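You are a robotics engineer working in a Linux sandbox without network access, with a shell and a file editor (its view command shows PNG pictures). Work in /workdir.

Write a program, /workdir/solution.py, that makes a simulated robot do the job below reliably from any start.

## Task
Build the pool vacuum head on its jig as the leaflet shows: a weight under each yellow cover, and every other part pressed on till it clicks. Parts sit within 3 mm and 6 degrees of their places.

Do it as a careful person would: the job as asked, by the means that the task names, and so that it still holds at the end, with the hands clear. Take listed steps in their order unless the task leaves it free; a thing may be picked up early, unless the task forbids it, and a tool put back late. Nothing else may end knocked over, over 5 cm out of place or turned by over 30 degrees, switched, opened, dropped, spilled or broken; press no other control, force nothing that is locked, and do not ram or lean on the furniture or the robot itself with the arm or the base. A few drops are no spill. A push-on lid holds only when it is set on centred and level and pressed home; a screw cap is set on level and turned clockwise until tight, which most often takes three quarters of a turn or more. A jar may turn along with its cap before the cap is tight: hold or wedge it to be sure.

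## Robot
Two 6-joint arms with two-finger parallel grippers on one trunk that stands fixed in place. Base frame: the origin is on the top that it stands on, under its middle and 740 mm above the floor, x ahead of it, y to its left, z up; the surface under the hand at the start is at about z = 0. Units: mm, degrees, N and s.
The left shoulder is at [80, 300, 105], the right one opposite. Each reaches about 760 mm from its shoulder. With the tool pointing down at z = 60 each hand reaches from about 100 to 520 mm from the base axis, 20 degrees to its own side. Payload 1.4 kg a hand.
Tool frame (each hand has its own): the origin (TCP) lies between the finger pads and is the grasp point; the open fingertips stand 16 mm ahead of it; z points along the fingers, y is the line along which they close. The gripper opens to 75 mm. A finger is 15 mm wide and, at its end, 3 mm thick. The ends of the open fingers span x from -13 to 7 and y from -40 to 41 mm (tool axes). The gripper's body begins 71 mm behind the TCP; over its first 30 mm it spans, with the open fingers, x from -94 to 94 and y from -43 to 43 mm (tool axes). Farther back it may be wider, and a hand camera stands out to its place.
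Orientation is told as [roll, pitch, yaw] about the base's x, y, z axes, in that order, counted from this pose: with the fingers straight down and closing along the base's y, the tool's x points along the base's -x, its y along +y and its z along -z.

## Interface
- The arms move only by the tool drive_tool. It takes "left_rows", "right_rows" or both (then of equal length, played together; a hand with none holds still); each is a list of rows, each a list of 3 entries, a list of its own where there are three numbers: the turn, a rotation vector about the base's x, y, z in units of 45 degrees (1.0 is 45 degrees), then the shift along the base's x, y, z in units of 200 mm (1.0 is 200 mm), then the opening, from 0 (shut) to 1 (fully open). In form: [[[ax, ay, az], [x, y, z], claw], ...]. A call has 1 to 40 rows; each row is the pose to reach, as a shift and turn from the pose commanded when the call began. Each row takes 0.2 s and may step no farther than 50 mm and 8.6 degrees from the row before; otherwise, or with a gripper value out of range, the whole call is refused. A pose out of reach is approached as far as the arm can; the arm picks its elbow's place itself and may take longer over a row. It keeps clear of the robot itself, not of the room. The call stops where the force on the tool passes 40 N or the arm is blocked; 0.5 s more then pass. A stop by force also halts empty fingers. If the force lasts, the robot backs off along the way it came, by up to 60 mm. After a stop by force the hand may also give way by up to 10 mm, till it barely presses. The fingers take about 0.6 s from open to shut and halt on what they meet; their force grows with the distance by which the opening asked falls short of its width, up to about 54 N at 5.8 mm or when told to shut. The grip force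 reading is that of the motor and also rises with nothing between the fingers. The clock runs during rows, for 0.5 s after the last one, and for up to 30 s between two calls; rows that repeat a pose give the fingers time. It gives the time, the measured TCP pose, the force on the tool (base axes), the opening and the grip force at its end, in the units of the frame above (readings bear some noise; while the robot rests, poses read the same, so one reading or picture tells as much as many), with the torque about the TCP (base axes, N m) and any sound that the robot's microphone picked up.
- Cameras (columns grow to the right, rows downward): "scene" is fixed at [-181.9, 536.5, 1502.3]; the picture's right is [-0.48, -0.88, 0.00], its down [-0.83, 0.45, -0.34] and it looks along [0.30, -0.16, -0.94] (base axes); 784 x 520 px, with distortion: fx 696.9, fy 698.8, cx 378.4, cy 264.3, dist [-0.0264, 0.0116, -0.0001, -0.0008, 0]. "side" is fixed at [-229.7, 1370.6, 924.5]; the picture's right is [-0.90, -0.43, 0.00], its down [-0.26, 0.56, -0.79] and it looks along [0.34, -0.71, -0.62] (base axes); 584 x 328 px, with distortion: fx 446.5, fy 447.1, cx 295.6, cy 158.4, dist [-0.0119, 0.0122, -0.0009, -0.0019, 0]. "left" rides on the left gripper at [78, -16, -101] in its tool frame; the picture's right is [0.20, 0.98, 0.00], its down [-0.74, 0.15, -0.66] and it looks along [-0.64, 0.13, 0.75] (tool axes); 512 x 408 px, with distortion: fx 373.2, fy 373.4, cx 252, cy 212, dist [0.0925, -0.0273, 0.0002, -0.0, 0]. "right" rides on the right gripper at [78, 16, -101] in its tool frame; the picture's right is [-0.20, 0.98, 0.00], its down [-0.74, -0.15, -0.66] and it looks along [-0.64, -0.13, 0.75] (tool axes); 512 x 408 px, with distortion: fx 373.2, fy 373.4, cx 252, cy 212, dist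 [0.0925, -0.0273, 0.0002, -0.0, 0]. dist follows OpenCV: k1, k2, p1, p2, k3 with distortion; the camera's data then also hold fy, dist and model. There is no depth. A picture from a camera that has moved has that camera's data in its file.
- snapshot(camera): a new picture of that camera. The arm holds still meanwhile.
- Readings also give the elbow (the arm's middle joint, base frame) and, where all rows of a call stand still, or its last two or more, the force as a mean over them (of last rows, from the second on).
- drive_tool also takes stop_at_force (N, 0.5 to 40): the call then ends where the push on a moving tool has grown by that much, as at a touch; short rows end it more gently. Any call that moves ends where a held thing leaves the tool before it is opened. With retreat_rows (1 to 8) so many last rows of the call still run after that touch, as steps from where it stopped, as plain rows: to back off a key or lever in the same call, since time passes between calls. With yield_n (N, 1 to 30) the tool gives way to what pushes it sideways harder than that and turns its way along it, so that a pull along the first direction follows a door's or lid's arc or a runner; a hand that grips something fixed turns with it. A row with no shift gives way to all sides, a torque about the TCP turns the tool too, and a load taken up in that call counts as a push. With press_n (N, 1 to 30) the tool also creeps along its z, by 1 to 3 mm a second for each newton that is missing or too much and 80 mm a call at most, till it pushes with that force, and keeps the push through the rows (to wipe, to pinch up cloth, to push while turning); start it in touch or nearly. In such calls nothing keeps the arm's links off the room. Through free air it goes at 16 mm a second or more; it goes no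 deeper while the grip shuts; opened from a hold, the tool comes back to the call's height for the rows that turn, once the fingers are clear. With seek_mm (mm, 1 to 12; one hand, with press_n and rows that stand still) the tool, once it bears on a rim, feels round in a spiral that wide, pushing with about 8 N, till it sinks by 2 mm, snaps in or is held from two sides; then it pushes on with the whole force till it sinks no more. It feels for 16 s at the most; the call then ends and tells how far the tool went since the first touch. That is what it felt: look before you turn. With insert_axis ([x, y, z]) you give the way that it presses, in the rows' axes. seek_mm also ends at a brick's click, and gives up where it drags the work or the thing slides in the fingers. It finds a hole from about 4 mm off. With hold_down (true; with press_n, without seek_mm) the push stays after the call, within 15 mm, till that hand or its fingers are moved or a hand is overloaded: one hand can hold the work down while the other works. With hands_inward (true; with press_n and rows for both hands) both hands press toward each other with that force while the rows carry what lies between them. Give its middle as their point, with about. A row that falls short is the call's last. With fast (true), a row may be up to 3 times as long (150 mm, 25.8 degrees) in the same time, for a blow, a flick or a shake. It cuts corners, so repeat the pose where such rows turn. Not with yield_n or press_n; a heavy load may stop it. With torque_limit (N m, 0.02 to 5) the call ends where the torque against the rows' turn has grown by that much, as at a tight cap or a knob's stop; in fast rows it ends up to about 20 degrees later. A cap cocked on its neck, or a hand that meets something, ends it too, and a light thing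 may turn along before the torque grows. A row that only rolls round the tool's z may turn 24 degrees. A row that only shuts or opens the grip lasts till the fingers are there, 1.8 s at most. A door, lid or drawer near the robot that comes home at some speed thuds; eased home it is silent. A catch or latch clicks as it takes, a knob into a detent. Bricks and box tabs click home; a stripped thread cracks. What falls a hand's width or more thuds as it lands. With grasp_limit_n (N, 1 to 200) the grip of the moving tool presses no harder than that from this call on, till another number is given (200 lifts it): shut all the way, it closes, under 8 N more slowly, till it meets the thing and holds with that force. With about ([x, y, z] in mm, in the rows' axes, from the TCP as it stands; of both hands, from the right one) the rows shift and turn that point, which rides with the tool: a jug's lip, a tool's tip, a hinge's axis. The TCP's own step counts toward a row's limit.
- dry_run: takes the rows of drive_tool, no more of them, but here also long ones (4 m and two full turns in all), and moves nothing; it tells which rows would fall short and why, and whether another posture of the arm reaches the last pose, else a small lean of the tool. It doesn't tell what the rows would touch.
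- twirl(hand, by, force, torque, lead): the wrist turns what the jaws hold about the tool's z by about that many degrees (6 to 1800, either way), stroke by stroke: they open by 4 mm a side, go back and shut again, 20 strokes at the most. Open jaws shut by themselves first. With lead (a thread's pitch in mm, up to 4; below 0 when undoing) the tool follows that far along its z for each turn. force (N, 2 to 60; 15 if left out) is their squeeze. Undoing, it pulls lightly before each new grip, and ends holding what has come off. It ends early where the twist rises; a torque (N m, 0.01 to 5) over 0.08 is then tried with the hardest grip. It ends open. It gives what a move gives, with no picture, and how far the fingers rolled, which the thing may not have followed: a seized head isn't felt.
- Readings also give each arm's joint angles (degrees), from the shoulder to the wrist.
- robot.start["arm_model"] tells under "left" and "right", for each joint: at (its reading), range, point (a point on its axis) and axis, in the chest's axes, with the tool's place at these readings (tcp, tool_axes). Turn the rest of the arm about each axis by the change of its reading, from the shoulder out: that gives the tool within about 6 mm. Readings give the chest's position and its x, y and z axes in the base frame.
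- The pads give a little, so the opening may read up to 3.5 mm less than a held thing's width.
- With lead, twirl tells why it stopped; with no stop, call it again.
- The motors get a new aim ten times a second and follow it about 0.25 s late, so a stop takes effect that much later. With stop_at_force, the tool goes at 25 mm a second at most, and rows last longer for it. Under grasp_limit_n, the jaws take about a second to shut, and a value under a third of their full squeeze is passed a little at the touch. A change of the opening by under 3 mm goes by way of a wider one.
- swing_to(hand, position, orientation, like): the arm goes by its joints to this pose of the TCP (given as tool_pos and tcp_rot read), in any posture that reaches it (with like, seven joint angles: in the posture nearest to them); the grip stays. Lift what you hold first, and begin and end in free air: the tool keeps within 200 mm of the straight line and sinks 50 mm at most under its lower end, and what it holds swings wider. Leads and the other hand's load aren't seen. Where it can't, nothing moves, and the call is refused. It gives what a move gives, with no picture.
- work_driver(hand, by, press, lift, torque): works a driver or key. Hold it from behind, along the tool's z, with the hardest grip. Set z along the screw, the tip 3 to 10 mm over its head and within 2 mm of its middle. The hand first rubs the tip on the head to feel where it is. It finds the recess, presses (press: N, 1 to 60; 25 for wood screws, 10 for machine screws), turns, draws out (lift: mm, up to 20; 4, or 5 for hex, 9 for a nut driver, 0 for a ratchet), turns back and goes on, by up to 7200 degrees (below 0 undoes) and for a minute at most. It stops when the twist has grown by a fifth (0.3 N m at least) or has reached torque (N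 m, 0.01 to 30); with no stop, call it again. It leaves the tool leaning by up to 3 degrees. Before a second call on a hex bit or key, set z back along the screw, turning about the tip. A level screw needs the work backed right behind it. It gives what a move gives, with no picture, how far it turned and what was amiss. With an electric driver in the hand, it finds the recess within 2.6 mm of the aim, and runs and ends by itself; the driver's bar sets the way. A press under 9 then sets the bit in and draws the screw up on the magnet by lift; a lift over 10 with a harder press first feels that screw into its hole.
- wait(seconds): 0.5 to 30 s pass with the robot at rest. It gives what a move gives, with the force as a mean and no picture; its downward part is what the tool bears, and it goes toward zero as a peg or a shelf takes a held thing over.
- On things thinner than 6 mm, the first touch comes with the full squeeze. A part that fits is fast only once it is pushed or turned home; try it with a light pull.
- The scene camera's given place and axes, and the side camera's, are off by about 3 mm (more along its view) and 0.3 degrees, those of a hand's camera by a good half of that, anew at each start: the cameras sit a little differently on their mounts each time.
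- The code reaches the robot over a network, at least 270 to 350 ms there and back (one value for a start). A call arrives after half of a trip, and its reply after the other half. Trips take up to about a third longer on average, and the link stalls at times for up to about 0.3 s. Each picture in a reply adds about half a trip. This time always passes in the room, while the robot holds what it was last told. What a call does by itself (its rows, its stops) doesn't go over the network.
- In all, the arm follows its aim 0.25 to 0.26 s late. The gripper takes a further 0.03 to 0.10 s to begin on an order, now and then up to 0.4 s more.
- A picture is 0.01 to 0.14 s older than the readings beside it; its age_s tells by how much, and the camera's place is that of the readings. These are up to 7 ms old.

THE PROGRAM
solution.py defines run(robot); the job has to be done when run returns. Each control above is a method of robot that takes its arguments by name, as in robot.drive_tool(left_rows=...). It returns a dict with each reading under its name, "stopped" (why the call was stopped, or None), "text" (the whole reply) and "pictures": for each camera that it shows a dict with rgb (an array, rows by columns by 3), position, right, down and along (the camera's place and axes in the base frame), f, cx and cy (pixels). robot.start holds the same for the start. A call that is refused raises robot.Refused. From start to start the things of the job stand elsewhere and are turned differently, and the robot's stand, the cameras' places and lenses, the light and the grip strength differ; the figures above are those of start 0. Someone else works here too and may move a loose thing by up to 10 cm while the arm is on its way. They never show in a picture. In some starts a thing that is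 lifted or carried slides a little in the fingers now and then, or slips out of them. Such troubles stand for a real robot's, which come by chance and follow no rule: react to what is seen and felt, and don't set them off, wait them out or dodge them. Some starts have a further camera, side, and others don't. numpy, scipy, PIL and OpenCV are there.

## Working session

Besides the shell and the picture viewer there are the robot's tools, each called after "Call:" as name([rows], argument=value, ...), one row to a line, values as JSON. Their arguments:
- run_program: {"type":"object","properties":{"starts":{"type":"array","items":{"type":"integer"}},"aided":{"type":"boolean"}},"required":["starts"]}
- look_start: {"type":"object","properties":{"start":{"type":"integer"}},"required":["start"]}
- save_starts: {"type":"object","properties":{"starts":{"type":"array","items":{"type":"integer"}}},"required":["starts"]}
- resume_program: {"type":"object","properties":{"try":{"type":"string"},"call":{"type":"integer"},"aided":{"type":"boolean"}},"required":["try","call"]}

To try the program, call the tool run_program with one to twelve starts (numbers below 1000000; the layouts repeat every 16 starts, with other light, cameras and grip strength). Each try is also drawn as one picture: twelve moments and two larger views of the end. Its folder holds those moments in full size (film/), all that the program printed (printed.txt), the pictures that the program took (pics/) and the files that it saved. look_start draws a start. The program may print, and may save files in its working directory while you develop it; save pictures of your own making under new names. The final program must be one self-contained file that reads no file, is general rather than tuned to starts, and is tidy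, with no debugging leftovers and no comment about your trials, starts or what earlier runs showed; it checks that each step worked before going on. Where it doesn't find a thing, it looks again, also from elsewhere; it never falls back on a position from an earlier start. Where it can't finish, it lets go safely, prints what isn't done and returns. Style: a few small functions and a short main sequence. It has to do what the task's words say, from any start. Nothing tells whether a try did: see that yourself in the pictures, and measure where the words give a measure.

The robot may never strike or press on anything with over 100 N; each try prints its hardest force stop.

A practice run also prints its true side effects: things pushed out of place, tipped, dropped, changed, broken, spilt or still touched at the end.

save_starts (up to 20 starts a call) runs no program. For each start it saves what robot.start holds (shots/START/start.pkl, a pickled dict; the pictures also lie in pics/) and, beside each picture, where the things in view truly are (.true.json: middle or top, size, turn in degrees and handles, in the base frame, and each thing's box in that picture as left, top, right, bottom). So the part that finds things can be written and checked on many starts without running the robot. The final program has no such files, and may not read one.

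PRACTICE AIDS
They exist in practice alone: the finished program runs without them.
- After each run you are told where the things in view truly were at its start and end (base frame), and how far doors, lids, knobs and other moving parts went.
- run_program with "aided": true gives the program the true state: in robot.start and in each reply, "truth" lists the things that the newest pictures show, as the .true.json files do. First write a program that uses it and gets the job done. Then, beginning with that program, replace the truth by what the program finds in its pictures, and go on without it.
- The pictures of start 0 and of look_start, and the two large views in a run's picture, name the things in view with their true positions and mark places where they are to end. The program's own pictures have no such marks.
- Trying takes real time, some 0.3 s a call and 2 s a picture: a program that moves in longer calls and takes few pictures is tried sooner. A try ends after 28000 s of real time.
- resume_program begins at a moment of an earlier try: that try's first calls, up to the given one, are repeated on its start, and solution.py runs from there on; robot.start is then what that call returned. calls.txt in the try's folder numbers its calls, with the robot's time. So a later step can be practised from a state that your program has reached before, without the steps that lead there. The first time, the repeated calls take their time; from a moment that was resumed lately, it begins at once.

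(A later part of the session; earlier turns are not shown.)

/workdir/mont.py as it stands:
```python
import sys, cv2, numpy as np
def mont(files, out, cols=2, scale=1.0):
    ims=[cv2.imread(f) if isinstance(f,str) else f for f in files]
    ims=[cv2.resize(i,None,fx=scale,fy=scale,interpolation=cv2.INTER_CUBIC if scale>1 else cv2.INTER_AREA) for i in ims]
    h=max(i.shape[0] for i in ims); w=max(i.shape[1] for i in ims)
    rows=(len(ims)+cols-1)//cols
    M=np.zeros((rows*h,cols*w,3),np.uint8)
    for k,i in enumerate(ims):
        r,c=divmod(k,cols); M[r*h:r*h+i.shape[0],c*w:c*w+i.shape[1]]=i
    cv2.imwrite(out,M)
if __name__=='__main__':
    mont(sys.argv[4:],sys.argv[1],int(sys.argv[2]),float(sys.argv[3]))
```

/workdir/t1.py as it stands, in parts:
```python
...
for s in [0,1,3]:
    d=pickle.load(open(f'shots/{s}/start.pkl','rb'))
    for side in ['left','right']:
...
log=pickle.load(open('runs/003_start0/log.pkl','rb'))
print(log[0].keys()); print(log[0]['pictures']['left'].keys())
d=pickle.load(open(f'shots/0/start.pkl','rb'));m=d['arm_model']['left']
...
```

```bash
cd /workdir; mkdir -p dev; cat > dev/kin.py <<'E'
import numpy as np, cv2
from scipy.spatial.transform import Rotation as Rot
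np.set_printoptions(precision=2,suppress=True,linewidth=170)
DOWN=np.diag([-1.,1,-1])
def rot(v):  # rotation vector in degrees
    return cv2.Rodrigues(np.radians(np.array(v,float)))[0]
def rotvec(R): return Rot.from_matrix(R).as_rotvec(degrees=True)
def rx(a): return rot([a,0,0])
def ry(a): return rot([0,a,0])
def rz(a): return rot([0,0,a])
def pose(R=np.eye(3),p=(0,0,0)):
    T=np.eye(4);T[:3,:3]=R;T[:3,3]=p;return T
def inv(T): return pose(T[:3,:3].T,-T[:3,:3].T@T[:3,3])
def apply(T,P): return np.asarray(P,float)@T[:3,:3].T+T[:3,3]
def rpy(r): return rz(r[2])@ry(r[1])@rx(r[0])@DOWN
def tool(p,yaw=0,pitch=0,roll=0): return pose(rpy([roll,pitch,yaw]),p)
LO=np.array([-148,-88,2,-88,2,-118.]);HI=np.array([173,118,175,88,178,118.])
Q0=np.array([0,0,90,90,90,0.])
def chain(side):
    s=1 if side=='left' else -1
    P=np.array([[60,300*s,64],[80,300*s,105],[80,300*s,369],[325,300*s,429],[325,300*s,355],[325,300*s,355.]])
    A=np.array([[0,0,-s],[0,1,0],[0,1,0],[0,1,0],[s,0,0],[0,0,s]],float)
    return P,A,pose(DOWN,[281,300*s,188.7])
def fk(q,side='left',full=False):
    P,A,E=chain(side);T=np.eye(4);fr=[]
    for p,a,d in zip(P,A,np.asarray(q)-Q0):
        R=rot(a*d);T=T@pose(R,p-R@p);fr.append(T)
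    return (T@E,fr) if full else T@E
def ik(T,side='left'):
    s=1 if side=='left' else -1
    W=apply(T,[-44,0,-166.3])-[60,300*s,105]
    az=np.degrees(np.arctan2(W[1],W[0]))
    M=rz(-az)@T[:3,:3]@DOWN   # = Ry(pitch) Rx(b) Rz(c)
    b=np.degrees(np.arcsin(np.clip(-M[1,2],-1,1)));pit=np.arctan2(M[0,2],M[2,2]);c=np.degrees(np.arctan2(M[1,0],M[1,1]))
    r=np.hypot(W[0],W[1])-20+74*np.sin(pit);z=W[2]+74*np.cos(pit)
    L1,L2=264,np.hypot(245,60);d=np.hypot(r,z)
    ce=(d*d-L1*L1-L2*L2)/(2*L1*L2)
    if abs(ce)>1: return None
    e=np.arccos(ce)
    q2=np.arctan2(r,z)-np.arctan2(L2*np.sin(e),L1+L2*np.cos(e))
    q3=np.degrees(e+np.arctan2(60,245));q2=np.degrees(q2)
    return np.array([-s*az,q2,q3,np.degrees(pit)-q2-q3+180,90+s*b,s*c])
def margin(q): return -99 if q is None else min((q-LO).min(),(HI-q).min())
class Cam:
    def __init__(s,pic):
        s.rgb=pic.get('rgb');s.K=np.array([[pic['f'],0,pic['cx']],[0,pic.get('fy',pic['f']),pic['cy']],[0,0,1.]]);s.dist=np.array(pic.get('dist',np.zeros(5)),float)
        R=np.c_[pic['right'],pic['down'],pic['along']];u,_,v=np.linalg.svd(R);s.T=pose(u@v,pic['position'])
    def project(s,P,T=None):
        Q=apply(inv(s.T if T is None else T),P);x=Q[...,:2]/Q[...,2:];r2=(x**2).sum(-1,keepdims=True);k1,k2,p1,p2,k3=s.dist
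        xy=x[...,:1]*x[...,1:]
        y=x*(1+k1*r2+k2*r2*r2)+np.concatenate([2*p1*xy+p2*(r2+2*x[...,:1]**2),p1*(r2+2*x[...,1:]**2)+2*p2*xy],-1)
        return y*[s.K[0,0],s.K[1,1]]+s.K[:2,2]
    def rays(s,uv):
        x=cv2.undistortPoints(np.array(uv,float).reshape(-1,1,2),s.K,s.dist).reshape(-1,2);return np.c_[x,np.ones(len(x))]
    def onplane(s,uv,z,T=None):
        T=s.T if T is None else T
        d=s.rays(uv)@T[:3,:3].T;return T[:3,3]+d*((z-T[2,3])/d[:,2])[:,None]
    def topview(s,x0,x1,y0,y1,z,res=1.,T=None):
        X,Y=np.meshgrid(np.arange(x1,x0,-res),np.arange(y1,y0,-res),indexing='ij')
        uv=s.project(np.stack([X,Y,np.full_like(X,z,float)],-1),T).astype(np.float32)
        return cv2.remap(s.rgb,uv[...,0],uv[...,1],cv2.INTER_CUBIC)
class Arm:
    def __init__(s,robot,side):
        s.robot,s.side=robot,side; s.last=robot.start; s.cmd=s.read(); s.claw=1; s.log=[]
    def read(s,r=None):
        r=r or s.last
        return pose(rpy(r[s.side+'_tcp_rot']),r[s.side+'_tool_pos'])
    def q(s): return np.delete(np.array(s.last[s.side+'_joint angles']),2)
    def play(s,Ts,claw=None,**kw):
        if claw is not None: s.claw=claw
        for k in range(0,len(Ts),40):
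            rows=[[(rotvec(T[:3,:3]@s.cmd[:3,:3].T)/45).tolist(),((T[:3,3]-s.cmd[:3,3])/200).tolist(),s.claw] for T in Ts[k:k+40]]
            r=s.robot.drive_tool(**{s.side+'_rows':rows},**kw);s.last=r
            short=[v for a,v in r.items() if 'out of reach' in a]
            s.cmd=s.read() if (r['stopped'] or short or 'press_n' in kw) else Ts[k:k+40][-1]
            extra={a:v for a,v in r.items() if not a.startswith(('left_','right_','chest','left joints','right joints')) and a not in('text','time','truth','pictures','stopped')}
            print('%.1f'%r['time'],'cmd',Ts[-1][:3,3],'read',r[s.side+'_tool_pos'],r[s.side+'_tcp_rot'],'F',r[s.side+'_ft_force'],'gap',r[s.side+'_finger_gap'],r['stopped'] or '',extra or '')
            if r['stopped']: break
        return r
    def line(s,T,claw=None,step=40,hold=0,**kw):
        d=T[:3,3]-s.cmd[:3,3];w=rotvec(T[:3,:3]@s.cmd[:3,:3].T)
        n=int(max(1,np.ceil(np.linalg.norm(d)/step),np.ceil(np.linalg.norm(w)/8)))
        return s.play([pose(rot(w*k/n)@s.cmd[:3,:3],s.cmd[:3,3]+d*k/n) for k in range(1,n+1)]+[T]*hold,claw,**kw)
    def joint(s,T,claw=None,**kw):
        a,b=ik(s.cmd,s.side),ik(T,s.side)
        assert margin(b)>0,(T,b)
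        n=1
        while True:
            Ts=[fk(a+(b-a)*k/n,s.side) for k in range(n+1)]
            if all(np.linalg.norm(A[:3,3]-B[:3,3])<45 and np.linalg.norm(rotvec(A[:3,:3]@B[:3,:3].T))<8.2 for A,B in zip(Ts,Ts[1:])): break
            n+=1
        return s.play(Ts[1:],claw,**kw)
    def snap(s,c=None,tag=''):
        c=c or s.side
        r=s.robot.snapshot(camera=c);s.log.append(dict(pic=r['pictures'][c],cam=c,tag=tag,read=s.read(),q=s.q(),cmd=s.cmd,truth=r.get('truth'),gap=s.last[s.side+'_finger_gap'],F=s.last[s.side+'_ft_force']));return Cam(r['pictures'][c])
E
cat > t2.py <<'E'
import sys;sys.path.insert(0,'dev')
from kin import *
import pickle
for side in ['left','right']:
  for q in ([10,20,70,60,80,30],[-60,40,100,20,120,-90]):
    print(ik(fk(q,side),side))
d=pickle.load(open('shots/3/start.pkl','rb'))
print(fk(np.delete(d['left_joint angles'],2)),d['left_tool_pos'],ik(pose(rpy(d['left_tcp_rot']),d['left_tool_pos'])),d['left_joint angles'])
print(ik(pose(rpy(d['right_tcp_rot']),d['right_tool_pos']),'right'),d['right_joint angles'])
print(inv(pose(rpy(d['left_tcp_rot']),d['left_tool_pos']))@Cam(d['pictures']['left']).T)
ims=[]
for s in [0,1,3,14]:
    d=pickle.load(open(f'shots/{s}/start.pkl','rb'));c=Cam(d['pictures']['scene'])
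    im=c.topview(-50,750,-250,950,10,1.5).copy()
    for x in range(0,750,100): cv2.putText(im,str(x),(0,int((750-x)/1.5)),0,.4,(255,0,0));cv2.line(im,(0,int((750-x)/1.5)),(800,int((750-x)/1.5)),(255,0,0))
    for y in range(-200,950,100): cv2.putText(im,str(y),(int((950-y)/1.5),10),0,.4,(255,0,0));cv2.line(im,(int((950-y)/1.5),0),(int((950-y)/1.5),600),(255,0,0))
    ims.append(im[...,::-1])
from mont import mont
mont(ims,'v/a.png',2)
E
python3 t2.py
```

```text
[10. 20. 70. 60. 80. 30.]
[-60.  40. 100.  20. 120. -90.]
[10. 20. 70. 60. 80. 30.]
[-60.  40. 100.  20. 120. -90.]
[[ -1.    -0.    -0.    70.41]
 [ -0.     1.     0.01 571.16]
 [  0.     0.01  -1.   131.18]
 [  0.     0.     0.     1.  ]] [70.1, 571.2, 131.4] [-78.63   0.72 102.44  76.57  90.16 -78.43] [-78.6, 0.7, 0.0, 102.5, 76.5, 90.1, -78.4]
[ 0.23 24.9  72.71 82.18 89.8   0.33] [0.2, 24.9, 0.0, 72.8, 82.1, 89.8, 0.3]
[[   0.2    -0.74   -0.64   77.74]
 [   0.98    0.15    0.14  -16.3 ]
 [  -0.     -0.66    0.75 -100.85]
 [   0.      0.      0.      1.  ]]
```

View /workdir/v/a.png

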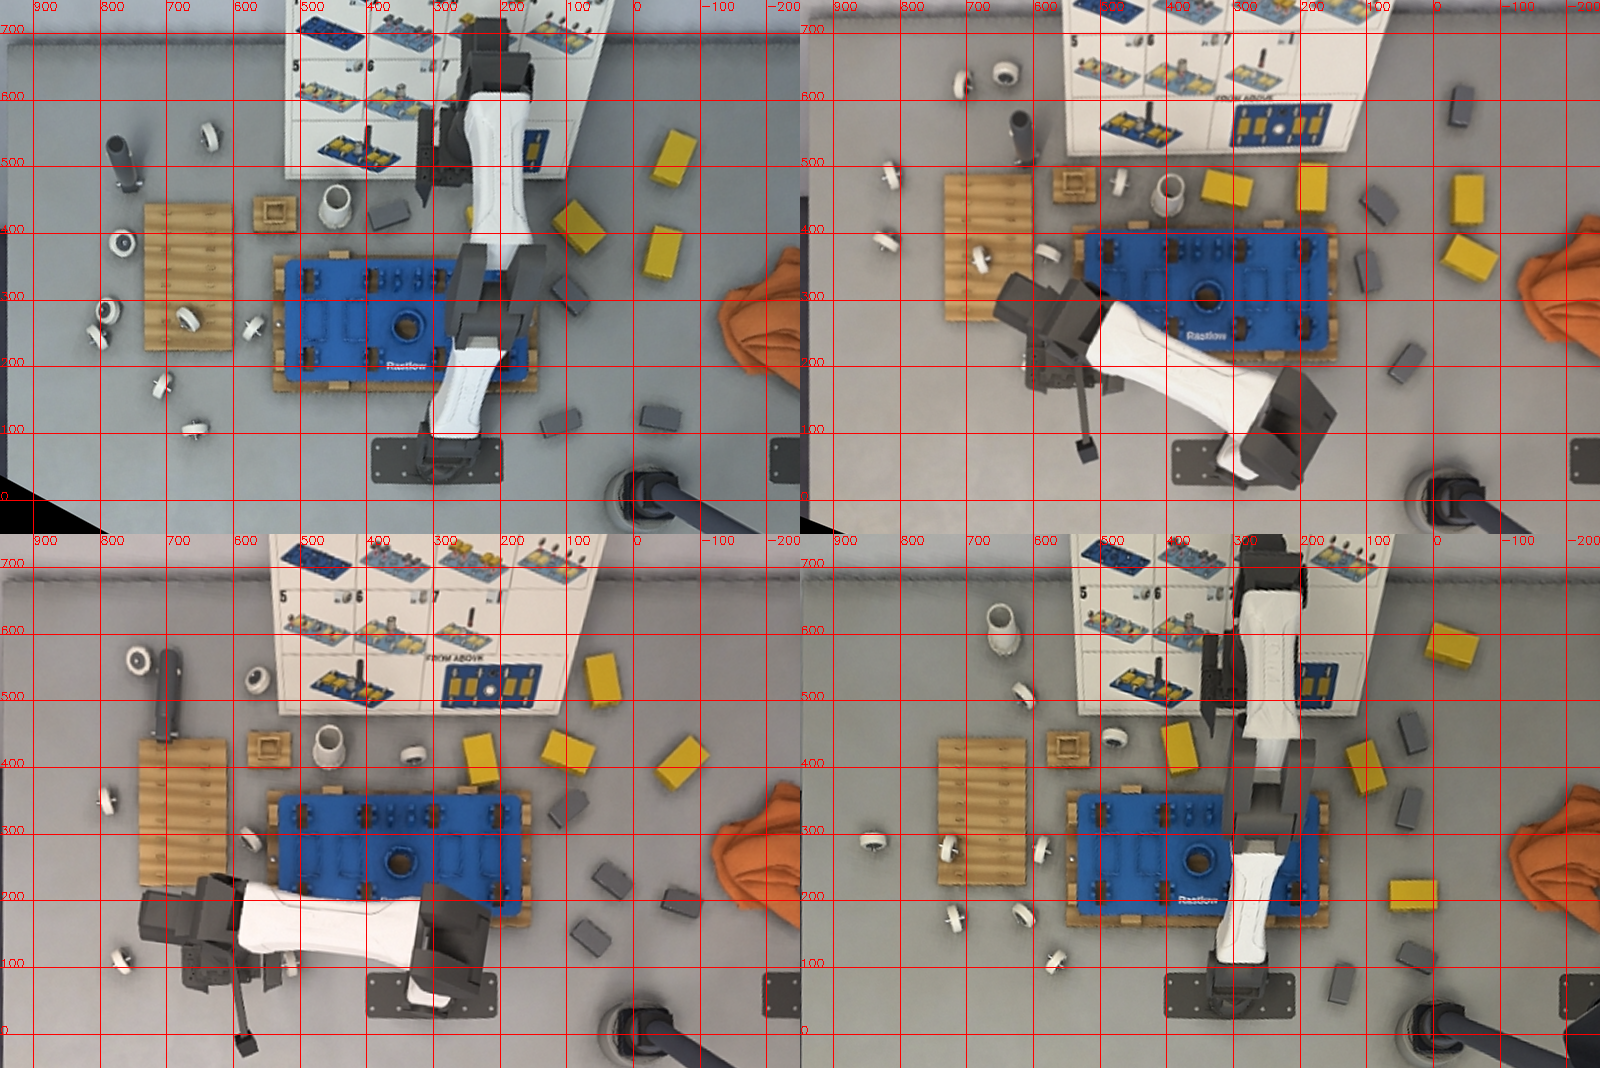

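```bash
cd /workdir; cat > solution.py <<'E'
import sys; sys.path.insert(0,'/workdir/dev')
from exp import run
E
cat > dev/exp.py <<'E'
from kin import *
import pickle
def plate_views(n=36,seed=0):
    rng=np.random.default_rng(seed);out=[]
    while len(out)<n:
        T=tool([rng.uniform(180,350),rng.uniform(150,540),rng.uniform(75,170)],rng.uniform(-100,100),rng.uniform(-5,40),rng.uniform(-8,8))
        if margin(ik(T))<3: continue
        c=apply(T,[78,-16,-101]);d=T[:3,:3]@(np.array([-.64,.13,.75])-.25*np.array([-.74,.15,-.66]));h=c+d*(15-c[2])/d[2]
        if not(200<h[0]<330 and 190<h[1]<490): continue
        if c[0]<130 or apply(T,[[-94,43,-71],[-94,-43,-71],[-70,0,-250]])[:,0].max()>480: continue
        out.append(T)
    qs=[ik(T) for T in out];order=[];cur=np.array([0,25,72,82,90,0])
    while len(order)<n:
        k=min((k for k in range(n) if k not in order),key=lambda k:np.abs((qs[k]-cur)*[1,1,1,1,1,.5]).max());order.append(k);cur=qs[k]
    return [out[k] for k in order]
def run(robot):
    L=Arm(robot,'left');R=Arm(robot,'right')
    L.joint(tool([300,300,150]))
    for T in plate_views():
        L.joint(T);L.snap(tag='plate')
    L.joint(tool([300,200,150],-20))
    R.joint(tool([330,-250,170],80,-30))
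    for yaw in (-100,-55,-10,35,80):
        L.joint(tool([280,110,130],yaw));R.snap(tag='gripper');L.snap('side')
    pickle.dump((L.log,R.log),open('log.pkl','wb'))
if __name__=='__main__':
    V=plate_views()
    for A,B in zip(V,V[1:]):
        a,b=ik(A),ik(B);print(b,min(fk(a+(b-a)*t)[2,3] for t in np.linspace(0,1,20)))
    print(ik(tool([330,-250,170],80,-30),'right'),[ik(tool([280,110,130],y)) for y in (-100,80)])
E
cd dev; python3 exp.py | tail -12
```

```text
[ -9.1   -5.38 113.75  75.35  85.84  68.73] 112.20380505017538
[-10.91 -20.87 131.4   67.66  89.2   34.27] 80.97507235322234
[-17.77 -26.55 123.24  84.4   78.87  62.72] 80.97507235322234
[-14.16 -17.19 128.52  79.6   67.92  54.85] 118.08476945698882
[  8.94 -19.1  123.49  70.9   82.38  68.86] 114.48007224949743
[ 13.49   1.82 114.36  72.52  88.25  29.22] 83.62153933381654
[ 22.4  -10.37 116.95  78.71  92.49  24.8 ] 83.62153933381659
[ -3.65  -4.64 116.95  73.8   89.75 -32.33] 95.5701885642983
[ 26.48  -1.69 104.7   82.12  88.24 -70.79] 95.5701885642983
[ 41.58  11.08 100.13  81.61 100.42 -42.33] 112.1811404989431
[-41.47   0.81  99.93  81.98  92.47  44.99] 112.1811404989431
[  1.23  -3.24  97.65  79.17  60.63 -77.08] [array([ 47.69,   9.44,  93.21,  77.35,  90.  , -52.31]), array([ 32.79,  -0.31, 103.78,  76.54,  90.  , 112.79])]
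```

Call:
run_program(starts=[0,6,3], aided=true)

```text
start 0: the program ran to its end; ended at 110 s after 90 calls; force stops 0; side effects: none; picture: runs/004_start0/film.png
truly, at the start (base frame, mm): steel weight middle [122.0, -33.0, 7.0], turned 170.0 degrees; steel weight middle [115.0, 117.0, 7.0], turned 19.0 degrees; steel weight middle [427.0, 374.0, 7.0], turned 18.0 degrees; steel weight middle [306.0, 102.0, 7.0], turned -47.0 degrees; vacuum wheel middle [539.0, 642.0, 18.0], turned -67.0 degrees; vacuum wheel middle [241.0, 810.0, 18.0], turned -53.0 degrees; vacuum wheel middle [103.0, 664.0, 18.0], turned -173.0 degrees; vacuum wheel middle [265.0, 674.0, 27.0], turned -44.0 degrees; vacuum wheel middle [383.0, 773.0, 14.0], turned 55.0 degrees; vacuum wheel middle [282.0, 795.0, 14.0], turned -85.0 degrees; vacuum wheel middle [254.0, 577.0, 18.0], turned -129.0 degrees; vacuum wheel middle [169.0, 713.0, 18.0], turned -120.0 degrees; weight cover middle [423.0, 219.0, 9.0], turned 14.0 degrees; weight cover middle [369.0, -34.0, 9.0], turned 77.0 degrees; weight cover middle [407.0, 90.0, 9.0], turned 133.0 degrees; weight cover middle [510.0, -51.0, 9.0], turned -112.0 degrees
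truly, at the end (base frame, mm): steel weight middle [122.0, -33.0, 7.0], turned 170.0 degrees; steel weight middle [115.0, 117.0, 7.0], turned 19.0 degrees; steel weight middle [427.0, 374.0, 7.0], turned 18.0 degrees; steel weight middle [306.0, 102.0, 7.0], turned -47.0 degrees; vacuum wheel middle [539.0, 642.0, 18.0], turned -67.0 degrees; vacuum wheel middle [241.0, 810.0, 18.0], turned -53.0 degrees; vacuum wheel middle [103.0, 664.0, 18.0], turned -173.0 degrees; vacuum wheel middle [265.0, 674.0, 27.0], turned -44.0 degrees; vacuum wheel middle [383.0, 773.0, 14.0], turned 55.0 degrees; vacuum wheel middle [282.0, 795.0, 14.0], turned -85.0 degrees; vacuum wheel middle [254.0, 577.0, 18.0], turned -129.0 degrees; vacuum wheel middle [169.0, 713.0, 18.0], turned -120.0 degrees; weight cover middle [423.0, 219.0, 9.0], turned 14.0 degrees; weight cover middle [369.0, -34.0, 9.0], turned 77.0 degrees; weight cover middle [407.0, 90.0, 9.0], turned 133.0 degrees; weight cover middle [510.0, -51.0, 9.0], turned -112.0 degrees
 450.8, 76.9] [4.0, 3.7, 13.1] F [0.0, 0.4, 1.5] gap 74.8  
50.0 cmd [227.75 434.98 128.98] read [227.5, 434.8, 128.1] [-1.4, 14.8, 79.7] F [-2.5, -4.4, -2.7] gap 74.8  
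52.0 cmd [252.04 378.66  86.66] read [252.0, 379.4, 85.6] [5.4, 25.6, 86.8] F [-2.9, -3.5, -1.2] gap 74.8  
54.2 cmd [294.47 371.59 134.7 ] read [294.8, 371.6, 133.8] [-5.6, 3.0, 79.0] F [1.0, 1.1, -2.7] gap 74.8  
56.3 cmd [269.45 331.11  96.14] read [269.0, 330.3, 95.3] [-3.9, 0.3, 51.3] F [4.4, 1.2, 2.4] gap 74.8  
58.3 cmd [259.87 277.09 144.76] read [260.0, 276.8, 144.1] [-5.4, 9.4, 68.7] F [0.2, 1.2, -4.0] gap 74.8  
60.2 cmd [281.03 281.79 112.2 ] read [281.0, 281.2, 112.3] [1.7, 5.3, 77.9] F [-3.8, 0.5, -0.7] gap 74.8  
62.6 cmd [210.13 301.35  80.98] read [210.1, 301.0, 81.1] [-1.8, -0.9, 45.2] F [-2.7, -1.8, -0.6] gap 74.8  
65.0 cmd [203.21 271.91 143.01] read [202.7, 272.2, 142.0] [-4.1, 10.1, 80.1] F [1.7, 0.3, 2.4] gap 74.8  
66.9 cmd [206.09 238.01 118.08] read [205.5, 238.7, 118.4] [-3.7, 24.1, 70.6] F [1.7, 3.1, 2.2] gap 74.8  
69.1 cmd [237.14 208.61 117.78] read [236.5, 209.4, 116.4] [-6.9, 5.6, 59.1] F [-0.7, 0.6, -0.3] gap 74.8  
71.7 cmd [248.77 227.42  83.62] read [248.7, 227.0, 83.3] [2.6, 8.5, 16.2] F [4.3, -0.6, 0.6] gap 74.8  
73.5 cmd [205.89 227.73 116.07] read [207.4, 226.9, 115.3] [4.1, 3.7, 2.6] F [3.8, -1.4, 1.2] gap 74.8  
75.9 cmd [243.68 334.55  95.57] read [243.6, 334.7, 95.1] [-3.5, 5.2, -28.8] F [-0.3, -0.7, 0.2] gap 74.8  
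79.0 cmd [280.7  230.74 132.96] read [281.3, 230.7, 132.3] [-5.2, 0.0, -97.3] F [-2.2, 0.5, -0.9] gap 74.8  
81.0 cmd [277.02 186.6  112.18] read [276.2, 187.2, 111.7] [-1.1, 16.3, -85.3] F [0.0, -1.3, 1.2] gap 74.8  
86.7 cmd [250.49 436.45 142.56] read [250.5, 436.9, 142.1] [3.8, 0.2, 86.2] F [-2.2, -2.5, -2.7] gap 74.8  
90.7 cmd [300. 200. 150.] read [299.7, 199.7, 149.8] [0.1, -0.1, -20.0] F [3.9, -0.6, 3.3] gap 74.8  
93.8 cmd [ 330. -250.  170.] read [330.6, -250.5, 169.5] [0.1, -30.0, 79.8] F [4.8, -1.9, 3.5] gap 75.1  
96.8 cmd [280. 110. 130.] read [280.0, 110.7, 130.3] [-0.1, -0.1, -99.7] F [1.4, -1.7, 1.4] gap 74.8  
99.9 cmd [280. 110. 130.] read [279.9, 109.5, 129.6] [-0.1, -0.4, -55.1] F [-1.3, 0.5, -0.8] gap 74.8  
103.0 cmd [280. 110. 130.] read [280.1, 109.8, 129.7] [-0.1, 0.3, -10.2] F [-4.7, 2.2, -2.3] gap 74.8  
106.1 cmd [280. 110. 130.] read [280.4, 110.3, 129.3] [0.2, 0.2, 34.9] F [2.5, -1.4, 1.3] gap 74.8  
109.2 cmd [280. 110. 130.] read [279.7, 110.1, 129.5] [0.1, 0.1, 79.8] F [3.0, -1.9, 0.8] gap 74.8

start 6: the program ran to its end; ended at 106 s after 90 calls; force stops 0; side effects: none; picture: runs/004_start6/film.png
truly, at the start (base frame, mm): steel weight middle [150.0, 94.0, 7.0], turned 144.0 degrees; steel weight middle [276.0, 62.0, 7.0], turned -69.0 degrees; steel weight middle [557.0, -9.0, 7.0], turned 38.0 degrees; steel weight middle [401.0, 138.0, 7.0], turned -29.0 degrees; vacuum wheel middle [168.0, 569.0, 18.0], turned -34.0 degrees; vacuum wheel middle [602.0, 750.0, 18.0], turned 148.0 degrees; vacuum wheel middle [345.0, 776.0, 28.0], turned -40.0 degrees; vacuum wheel middle [123.0, 664.0, 18.0], turned -88.0 degrees; vacuum wheel middle [210.0, 663.0, 18.0], turned 87.0 degrees; vacuum wheel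 middle [414.0, 612.0, 18.0], turned -94.0 degrees; vacuum wheel middle [582.0, 664.0, 18.0], turned -48.0 degrees; vacuum wheel middle [227.0, 855.0, 18.0], turned -169.0 degrees; weight cover middle [466.0, 348.0, 9.0], turned -69.0 degrees; weight cover middle [461.0, 241.0, 9.0], turned 21.0 degrees; weight cover middle [480.0, 60.0, 9.0], turned 175.0 degrees; weight cover middle [566.0, 106.0, 9.0], turned 106.0 degrees
truly, at the end (base frame, mm): steel weight middle [150.0, 94.0, 7.0], turned 144.0 degrees; steel weight middle [276.0, 62.0, 7.0], turned -69.0 degrees; steel weight middle [557.0, -9.0, 7.0], turned 38.0 degrees; steel weight middle [401.0, 138.0, 7.0], turned -29.0 degrees; vacuum wheel middle [168.0, 569.0, 18.0], turned -34.0 degrees; vacuum wheel middle [602.0, 750.0, 18.0], turned 148.0 degrees; vacuum wheel middle [345.0, 776.0, 28.0], turned -40.0 degrees; vacuum wheel middle [123.0, 664.0, 18.0], turned -88.0 degrees; vacuum wheel middle [210.0, 663.0, 18.0], turned 87.0 degrees; vacuum wheel middle [414.0, 612.0, 18.0], turned -94.0 degrees; vacuum wheel middle [582.0, 664.0, 18.0], turned -48.0 degrees; vacuum wheel middle [227.0, 855.0, 18.0], turned -169.0 degrees; weight cover middle [466.0, 348.0, 9.0], turned -69.0 degrees; weight cover middle [461.0, 241.0, 9.0], turned 21.0 degrees; weight cover middle [480.0, 60.0, 9.0], turned 175.0 degrees; weight cover middle [566.0, 106.0, 9.0], turned 106.0 degrees
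2.1, 449.8, 75.7] [3.9, 3.6, 13.1] F [1.7, 1.3, 1.8] gap 75.2  
47.7 cmd [227.75 434.98 128.98] read [227.1, 435.5, 128.1] [-1.4, 15.2, 80.0] F [-2.6, -3.4, -2.4] gap 75.2  
49.5 cmd [252.04 378.66  86.66] read [251.9, 377.8, 87.9] [5.1, 25.6, 86.3] F [2.0, 1.4, 0.8] gap 75.2  
51.6 cmd [294.47 371.59 134.7 ] read [294.6, 370.4, 134.8] [-5.6, 2.9, 79.1] F [0.7, 0.8, -2.2] gap 75.2  
53.7 cmd [269.45 331.11  96.14] read [269.6, 330.7, 95.6] [-4.1, 0.4, 51.6] F [2.8, 1.8, 1.7] gap 75.2  
55.6 cmd [259.87 277.09 144.76] read [259.9, 276.4, 143.3] [-5.3, 9.2, 68.9] F [2.7, 2.5, 1.6] gap 75.2  
57.3 cmd [281.03 281.79 112.2 ] read [280.6, 280.6, 110.8] [2.1, 5.3, 77.8] F [-4.2, 0.4, -2.4] gap 75.2  
59.8 cmd [210.13 301.35  80.98] read [210.7, 299.5, 80.0] [-1.8, -0.8, 45.3] F [-2.5, -2.3, -2.0] gap 75.2  
62.1 cmd [203.21 271.91 143.01] read [203.0, 270.8, 141.9] [-4.1, 10.2, 80.2] F [1.1, 1.2, 0.1] gap 75.2  
64.1 cmd [206.09 238.01 118.08] read [206.2, 237.3, 117.4] [-3.4, 24.3, 70.6] F [-0.5, 0.7, 0.3] gap 75.2  
66.0 cmd [237.14 208.61 117.78] read [237.1, 209.2, 116.3] [-7.1, 5.6, 59.0] F [-2.6, 0.5, -1.0] gap 75.2  
68.5 cmd [248.77 227.42  83.62] read [247.6, 227.1, 83.6] [2.8, 8.6, 16.5] F [-2.1, 1.6, -1.0] gap 75.2  
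70.1 cmd [205.89 227.73 116.07] read [206.1, 226.3, 115.0] [4.2, 3.7, 2.7] F [1.5, -1.4, -0.4] gap 75.2  
72.2 cmd [243.68 334.55  95.57] read [243.0, 334.6, 96.2] [-3.2, 5.3, -28.5] F [-3.6, -0.9, -1.0] gap 75.2  
75.3 cmd [280.7  230.74 132.96] read [279.7, 230.9, 132.5] [-5.2, 0.0, -97.1] F [-0.8, -0.2, -1.6] gap 75.2  
77.2 cmd [277.02 186.6  112.18] read [274.8, 186.1, 109.9] [-1.4, 16.3, -85.3] F [-1.2, 1.6, -0.4] gap 75.2  
82.7 cmd [250.49 436.45 142.56] read [249.5, 436.6, 141.2] [3.8, 0.0, 86.0] F [0.8, 0.9, -0.6] gap 75.2  
86.6 cmd [300. 200. 150.] read [299.8, 196.6, 150.1] [0.0, 0.1, -19.7] F [-3.2, 1.6, -2.0] gap 75.2  
89.6 cmd [ 330. -250.  170.] read [330.1, -250.7, 170.1] [0.2, -29.7, 79.7] F [3.6, -1.3, 1.2] gap 74.7  
92.5 cmd [280. 110. 130.] read [280.1, 110.7, 130.8] [0.0, -0.2, -99.6] F [1.6, -2.0, 2.0] gap 75.2  
95.5 cmd [280. 110. 130.] read [280.3, 109.3, 129.4] [0.0, 0.0, -55.3] F [-3.9, 3.4, -1.9] gap 75.2  
98.5 cmd [280. 110. 130.] read [279.9, 109.8, 129.0] [0.1, 0.3, -10.3] F [2.1, -2.5, 0.4] gap 75.2  
101.7 cmd [280. 110. 130.] read [279.9, 109.9, 129.5] [0.2, -0.1, 34.7] F [5.0, -2.5, 1.9] gap 75.2  
104.9 cmd [280. 110. 130.] read [279.2, 109.2, 130.1] [-0.1, 0.0, 80.0] F [4.3, -2.4, 1.5] gap 75.2

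start 3: the program ran to its end; ended at 111 s after 90 calls; force stops 0; side effects: none; picture: runs/004_start3/film.png
truly, at the start (base frame, mm): steel weight middle [144.0, 62.0, 7.0], turned 140.0 degrees; steel weight middle [231.0, 28.0, 7.0], turned 143.0 degrees; steel weight middle [340.0, 94.0, 7.0], turned -140.0 degrees; steel weight middle [197.0, -76.0, 7.0], turned -18.0 degrees; vacuum wheel middle [348.0, 787.0, 18.0], turned -76.0 degrees; vacuum wheel middle [290.0, 573.0, 18.0], turned -45.0 degrees; vacuum wheel middle [141.0, 648.0, 18.0], turned 11.0 degrees; vacuum wheel middle [106.0, 513.0, 18.0], turned -78.0 degrees; vacuum wheel middle [109.0, 764.0, 18.0], turned 117.0 degrees; vacuum wheel middle [530.0, 562.0, 14.0], turned -114.0 degrees; vacuum wheel middle [416.0, 329.0, 18.0], turned -173.0 degrees; vacuum wheel middle [559.0, 739.0, 14.0], turned 162.0 degrees; weight cover middle [411.0, 228.0, 9.0], turned 101.0 degrees; weight cover middle [422.0, 97.0, 9.0], turned 158.0 degrees; weight cover middle [406.0, -74.0, 9.0], turned -135.0 degrees; weight cover middle [531.0, 45.0, 9.0], turned 100.0 degrees
truly, at the end (base frame, mm): steel weight middle [144.0, 62.0, 7.0], turned 140.0 degrees; steel weight middle [231.0, 28.0, 7.0], turned 143.0 degrees; steel weight middle [340.0, 94.0, 7.0], turned -140.0 degrees; steel weight middle [197.0, -76.0, 7.0], turned -18.0 degrees; vacuum wheel middle [348.0, 787.0, 18.0], turned -76.0 degrees; vacuum wheel middle [290.0, 573.0, 18.0], turned -45.0 degrees; vacuum wheel middle [141.0, 648.0, 18.0], turned 11.0 degrees; vacuum wheel middle [106.0, 513.0, 18.0], turned -78.0 degrees; vacuum wheel middle [109.0, 764.0, 18.0], turned 117.0 degrees; vacuum wheel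 middle [530.0, 562.0, 14.0], turned -114.0 degrees; vacuum wheel middle [416.0, 329.0, 18.0], turned -173.0 degrees; vacuum wheel middle [538.0, 773.0, 14.0], turned 121.0 degrees; weight cover middle [411.0, 228.0, 9.0], turned 101.0 degrees; weight cover middle [422.0, 97.0, 9.0], turned 158.0 degrees; weight cover middle [406.0, -74.0, 9.0], turned -135.0 degrees; weight cover middle [531.0, 45.0, 9.0], turned 100.0 degrees
[210.4, 450.9, 76.8] [4.2, 3.6, 12.9] F [2.9, 2.5, 1.5] gap 75.1  
51.5 cmd [227.75 434.98 128.98] read [228.4, 435.7, 128.9] [-1.5, 15.0, 79.7] F [2.3, 1.6, 0.2] gap 75.1  
53.2 cmd [252.04 378.66  86.66] read [252.6, 380.0, 86.4] [5.2, 25.8, 86.5] F [1.9, 3.2, 1.1] gap 75.1  
55.3 cmd [294.47 371.59 134.7 ] read [296.7, 370.9, 134.4] [-5.6, 3.0, 79.0] F [-3.6, -1.9, -3.0] gap 75.1  
57.5 cmd [269.45 331.11  96.14] read [270.6, 331.0, 96.7] [-4.3, 0.4, 51.6] F [3.4, 0.8, 2.3] gap 75.1  
59.5 cmd [259.87 277.09 144.76] read [261.0, 277.2, 144.4] [-5.4, 9.4, 69.0] F [0.0, 1.0, -2.5] gap 75.1  
61.2 cmd [281.03 281.79 112.2 ] read [282.1, 281.7, 112.7] [2.0, 5.3, 77.8] F [-0.7, 1.3, 0.7] gap 75.1  
63.6 cmd [210.13 301.35  80.98] read [211.2, 299.6, 79.8] [-1.5, -0.8, 45.3] F [2.3, 0.4, 1.8] gap 75.1  
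66.1 cmd [203.21 271.91 143.01] read [204.3, 271.5, 141.4] [-4.3, 10.1, 80.0] F [-0.4, -0.7, -1.0] gap 75.1  
68.0 cmd [206.09 238.01 118.08] read [205.9, 239.2, 117.8] [-3.2, 24.1, 70.9] F [0.0, 1.2, 1.8] gap 75.1  
70.1 cmd [237.14 208.61 117.78] read [237.7, 208.4, 117.2] [-7.1, 5.5, 59.3] F [0.3, 1.0, 0.2] gap 75.1  
72.6 cmd [248.77 227.42  83.62] read [248.4, 227.4, 82.6] [2.7, 8.7, 16.3] F [-5.4, 1.6, -2.1] gap 75.1  
74.4 cmd [205.89 227.73 116.07] read [205.9, 226.6, 114.8] [4.3, 3.7, 2.6] F [2.6, -0.9, 2.6] gap 75.1  
76.5 cmd [243.68 334.55  95.57] read [242.3, 333.2, 95.4] [-3.7, 5.1, -28.7] F [-3.2, -0.9, -1.7] gap 75.1  
79.7 cmd [280.7  230.74 132.96] read [282.0, 231.5, 133.2] [-5.4, 0.0, -97.0] F [-3.1, 0.6, -1.8] gap 75.1  
81.7 cmd [277.02 186.6  112.18] read [277.4, 187.0, 112.0] [-1.4, 16.3, -85.5] F [-4.2, 4.5, -2.9] gap 75.1  
87.3 cmd [250.49 436.45 142.56] read [251.2, 435.7, 141.9] [3.7, 0.2, 86.2] F [-0.2, 0.6, 0.7] gap 75.1  
91.3 cmd [300. 200. 150.] read [300.6, 200.2, 148.8] [-0.1, -0.1, -19.9] F [-1.2, -0.1, -2.1] gap 75.1  
94.4 cmd [ 330. -250.  170.] read [330.9, -251.4, 170.0] [0.3, -30.0, 79.6] F [2.2, 1.1, 2.5] gap 75.0  
97.3 cmd [280. 110. 130.] read [280.0, 110.4, 129.2] [0.0, 0.0, -99.9] F [4.1, -4.0, 1.8] gap 75.1  
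100.4 cmd [280. 110. 130.] read [279.5, 110.0, 130.0] [0.1, -0.3, -55.3] F [-2.0, 1.1, -1.0] gap 75.1  
103.5 cmd [280. 110. 130.] read [280.6, 109.7, 129.5] [0.0, 0.0, -10.2] F [1.9, -3.3, 1.5] gap 75.1  
106.6 cmd [280. 110. 130.] read [280.5, 109.5, 129.2] [0.2, 0.0, 34.7] F [3.4, -3.6, 2.0] gap 75.1  
109.7 cmd [280. 110. 130.] read [280.7, 109.5, 129.1] [0.2, -0.1, 79.8] F [4.3, -1.8, 1.6] gap 75.1
```

```bash
cd /workdir; ls runs; cut -c1-200 runs/*_start6/printed.txt | head -50
```

```text
002_start3
003_start0
004_start0
004_start3
004_start6
1.4 cmd [300. 300. 150.] read [302.7, 298.3, 149.5] [-0.1, 0.1, 0.1] F [5.0, -1.0, 2.7] gap 75.2  
3.5 cmd [326.32 246.39  88.42] read [326.5, 246.2, 88.5] [-5.6, 27.1, 33.7] F [-4.8, -1.3, -0.3] gap 75.2  
5.2 cmd [297.04 301.68  87.83] read [296.8, 302.8, 86.5] [-3.2, 18.9, 44.4] F [6.7, 1.2, 0.5] gap 75.2  
6.9 cmd [298.35 277.91  91.66] read [298.8, 278.6, 90.7] [-2.8, 11.6, 34.8] F [3.1, 1.3, 0.8] gap 75.2  
8.8 cmd [274.91 301.05 134.27] read [276.9, 299.9, 132.8] [-3.3, 10.7, 18.5] F [-1.8, -1.2, -1.9] gap 75.2  
10.7 cmd [311.69 226.78 103.09] read [310.8, 226.2, 102.2] [3.5, 11.3, 19.0] F [-6.6, 1.0, -1.6] gap 75.2  
13.2 cmd [307.2  183.81 115.46] read [307.0, 183.8, 114.3] [6.8, 4.3, -20.4] F [3.5, -1.9, 0.8] gap 75.2  
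15.9 cmd [268.37 316.42  78.86] read [268.7, 314.0, 79.2] [-5.6, 37.3, -61.2] F [-3.9, 0.7, 0.9] gap 75.2  
18.4 cmd [288.28 255.22  78.89] read [288.1, 253.2, 80.3] [6.4, 31.4, -96.4] F [2.7, -3.2, 0.1] gap 75.2  
20.5 cmd [230.95 314.85  77.69] read [234.9, 314.1, 79.4] [2.6, 25.4, -75.2] F [0.1, -0.8, -2.8] gap 75.2  
22.4 cmd [278.21 384.87 166.43] read [279.2, 385.9, 166.0] [4.1, 17.9, -85.2] F [-1.6, -1.2, -2.8] gap 75.2  
24.0 cmd [301.85 401.96 133.08] read [301.8, 402.7, 134.4] [1.0, 6.4, -84.9] F [-3.7, -1.0, -2.3] gap 75.2  
25.9 cmd [254.75 451.69 122.59] read [254.9, 453.2, 123.6] [0.9, 8.1, -63.6] F [4.0, 0.8, 2.1] gap 75.2  
27.8 cmd [266.02 468.05  95.62] read [267.1, 467.9, 97.1] [-4.9, 19.5, -84.7] F [-2.3, 0.7, 0.0] gap 75.2  
30.1 cmd [222.89 471.21 136.2 ] read [224.0, 470.7, 136.0] [-5.8, 1.1, -57.7] F [2.1, -0.5, 0.7] gap 75.2  
32.1 cmd [277.99 460.19 106.52] read [277.2, 458.3, 106.9] [-0.3, 27.4, -51.1] F [-1.0, 0.6, 1.0] gap 75.2  
34.0 cmd [218.96 421.17 141.09] read [218.6, 420.3, 140.8] [2.8, 38.7, -61.0] F [3.9, -1.3, 0.2] gap 75.2  
37.5 cmd [294.22 446.59  85.43] read [294.3, 447.1, 84.7] [1.8, 13.7, 24.7] F [-3.9, -4.3, -2.7] gap 75.2  
39.6 cmd [270.31 478.06 121.22] read [270.8, 478.8, 120.1] [-5.4, 6.8, -4.4] F [-0.1, -1.2, -3.2] gap 75.2  
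42.3 cmd [219.49 442.01 136.15] read [219.0, 440.9, 135.6] [-2.2, -1.2, 44.9] F [1.9, 1.2, 1.2] gap 75.2  
44.6 cmd [210.66 451.46  76.46] read [212.1, 449.8, 75.7] [3.9, 3.6, 13.1] F [1.7, 1.3, 1.8] gap 75.2  
47.7 cmd [227.75 434.98 128.98] read [227.1, 435.5, 128.1] [-1.4, 15.2, 80.0] F [-2.6, -3.4, -2.4] gap 75.2  
49.5 cmd [252.04 378.66  86.66] read [251.9, 377.8, 87.9] [5.1, 25.6, 86.3] F [2.0, 1.4, 0.8] gap 75.2  
51.6 cmd [294.47 371.59 134.7 ] read [294.6, 370.4, 134.8] [-5.6, 2.9, 79.1] F [0.7, 0.8, -2.2] gap 75.2  
53.7 cmd [269.45 331.11  96.14] read [269.6, 330.7, 95.6] [-4.1, 0.4, 51.6] F [2.8, 1.8, 1.7] gap 75.2  
55.6 cmd [259.87 277.09 144.76] read [259.9, 276.4, 143.3] [-5.3, 9.2, 68.9] F [2.7, 2.5, 1.6] gap 75.2  
57.3 cmd [281.03 281.79 112.2 ] read [280.6, 280.6, 110.8] [2.1, 5.3, 77.8] F [-4.2, 0.4, -2.4] gap 75.2  
59.8 cmd [210.13 301.35  80.98] read [210.7, 299.5, 80.0] [-1.8, -0.8, 45.3] F [-2.5, -2.3, -2.0] gap 75.2  
62.1 cmd [203.21 271.91 143.01] read [203.0, 270.8, 141.9] [-4.1, 10.2, 80.2] F [1.1, 1.2, 0.1] gap 75.2  
64.1 cmd [206.09 238.01 118.08] read [206.2, 237.3, 117.4] [-3.4, 24.3, 70.6] F [-0.5, 0.7, 0.3] gap 75.2  
66.0 cmd [237.14 208.61 117.78] read [237.1, 209.2, 116.3] [-7.1, 5.6, 59.0] F [-2.6, 0.5, -1.0] gap 75.2  
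68.5 cmd [248.77 227.42  83.62] read [247.6, 227.1, 83.6] [2.8, 8.6, 16.5] F [-2.1, 1.6, -1.0] gap 75.2  
70.1 cmd [205.89 227.73 116.07] read [206.1, 226.3, 115.0] [4.2, 3.7, 2.7] F [1.5, -1.4, -0.4] gap 75.2  
72.2 cmd [243.68 334.55  95.57] read [243.0, 334.6, 96.2] [-3.2, 5.3, -28.5] F [-3.6, -0.9, -1.0] gap 75.2  
75.3 cmd [280.7  230.74 132.96] read [279.7, 230.9, 132.5] [-5.2, 0.0, -97.1] F [-0.8, -0.2, -1.6] gap 75.2  
77.2 cmd [277.02 186.6  112.18] read [274.8, 186.1, 109.9] [-1.4, 16.3, -85.3] F [-1.2, 1.6, -0.4] gap 75.2  
82.7 cmd [250.49 436.45 142.56] read [249.5, 436.6, 141.2] [3.8, 0.0, 86.0] F [0.8, 0.9, -0.6] gap 75.2  
86.6 cmd [300. 200. 150.] read [299.8, 196.6, 150.1] [0.0, 0.1, -19.7] F [-3.2, 1.6, -2.0] gap 75.2  
89.6 cmd [ 330. -250.  170.] read [330.1, -250.7, 170.1] [0.2, -29.7, 79.7] F [3.6, -1.3, 1.2] gap 74.7  
92.5 cmd [280. 110. 130.] read [280.1, 110.7, 130.8] [0.0, -0.2, -99.6] F [1.6, -2.0, 2.0] gap 75.2  
95.5 cmd [280. 110. 130.] read [280.3, 109.3, 129.4] [0.0, 0.0, -55.3] F [-3.9, 3.4, -1.9] gap 75.2  
98.5 cmd [280. 110. 130.] read [279.9, 109.8, 129.0] [0.1, 0.3, -10.3] F [2.1, -2.5, 0.4] gap 75.2  
101.7 cmd [280. 110. 130.] read [279.9, 109.9, 129.5] [0.2, -0.1, 34.7] F [5.0, -2.5, 1.9] gap 75.2  
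104.9 cmd [280. 110. 130.] read [279.2, 109.2, 130.1] [-0.1, 0.0, 80.0] F [4.3, -2.4, 1.5] gap 75.2  
```

```bash
cd /workdir; cat > t3.py <<'E'
import sys;sys.path.insert(0,'dev')
from kin import *
import pickle
from mont import mont
L,R=pickle.load(open('runs/004_start0/log.pkl','rb'))
mont([l['pic']['rgb'][...,::-1] for l in L[:12]],'v/a.png',4,0.8)
mont([l['pic']['rgb'][...,::-1] for l in R]+[L[-2]['pic']['rgb'][...,::-1]],'v/b.png',3,1)
E
python3 t3.py
```

```text
(no output)
```

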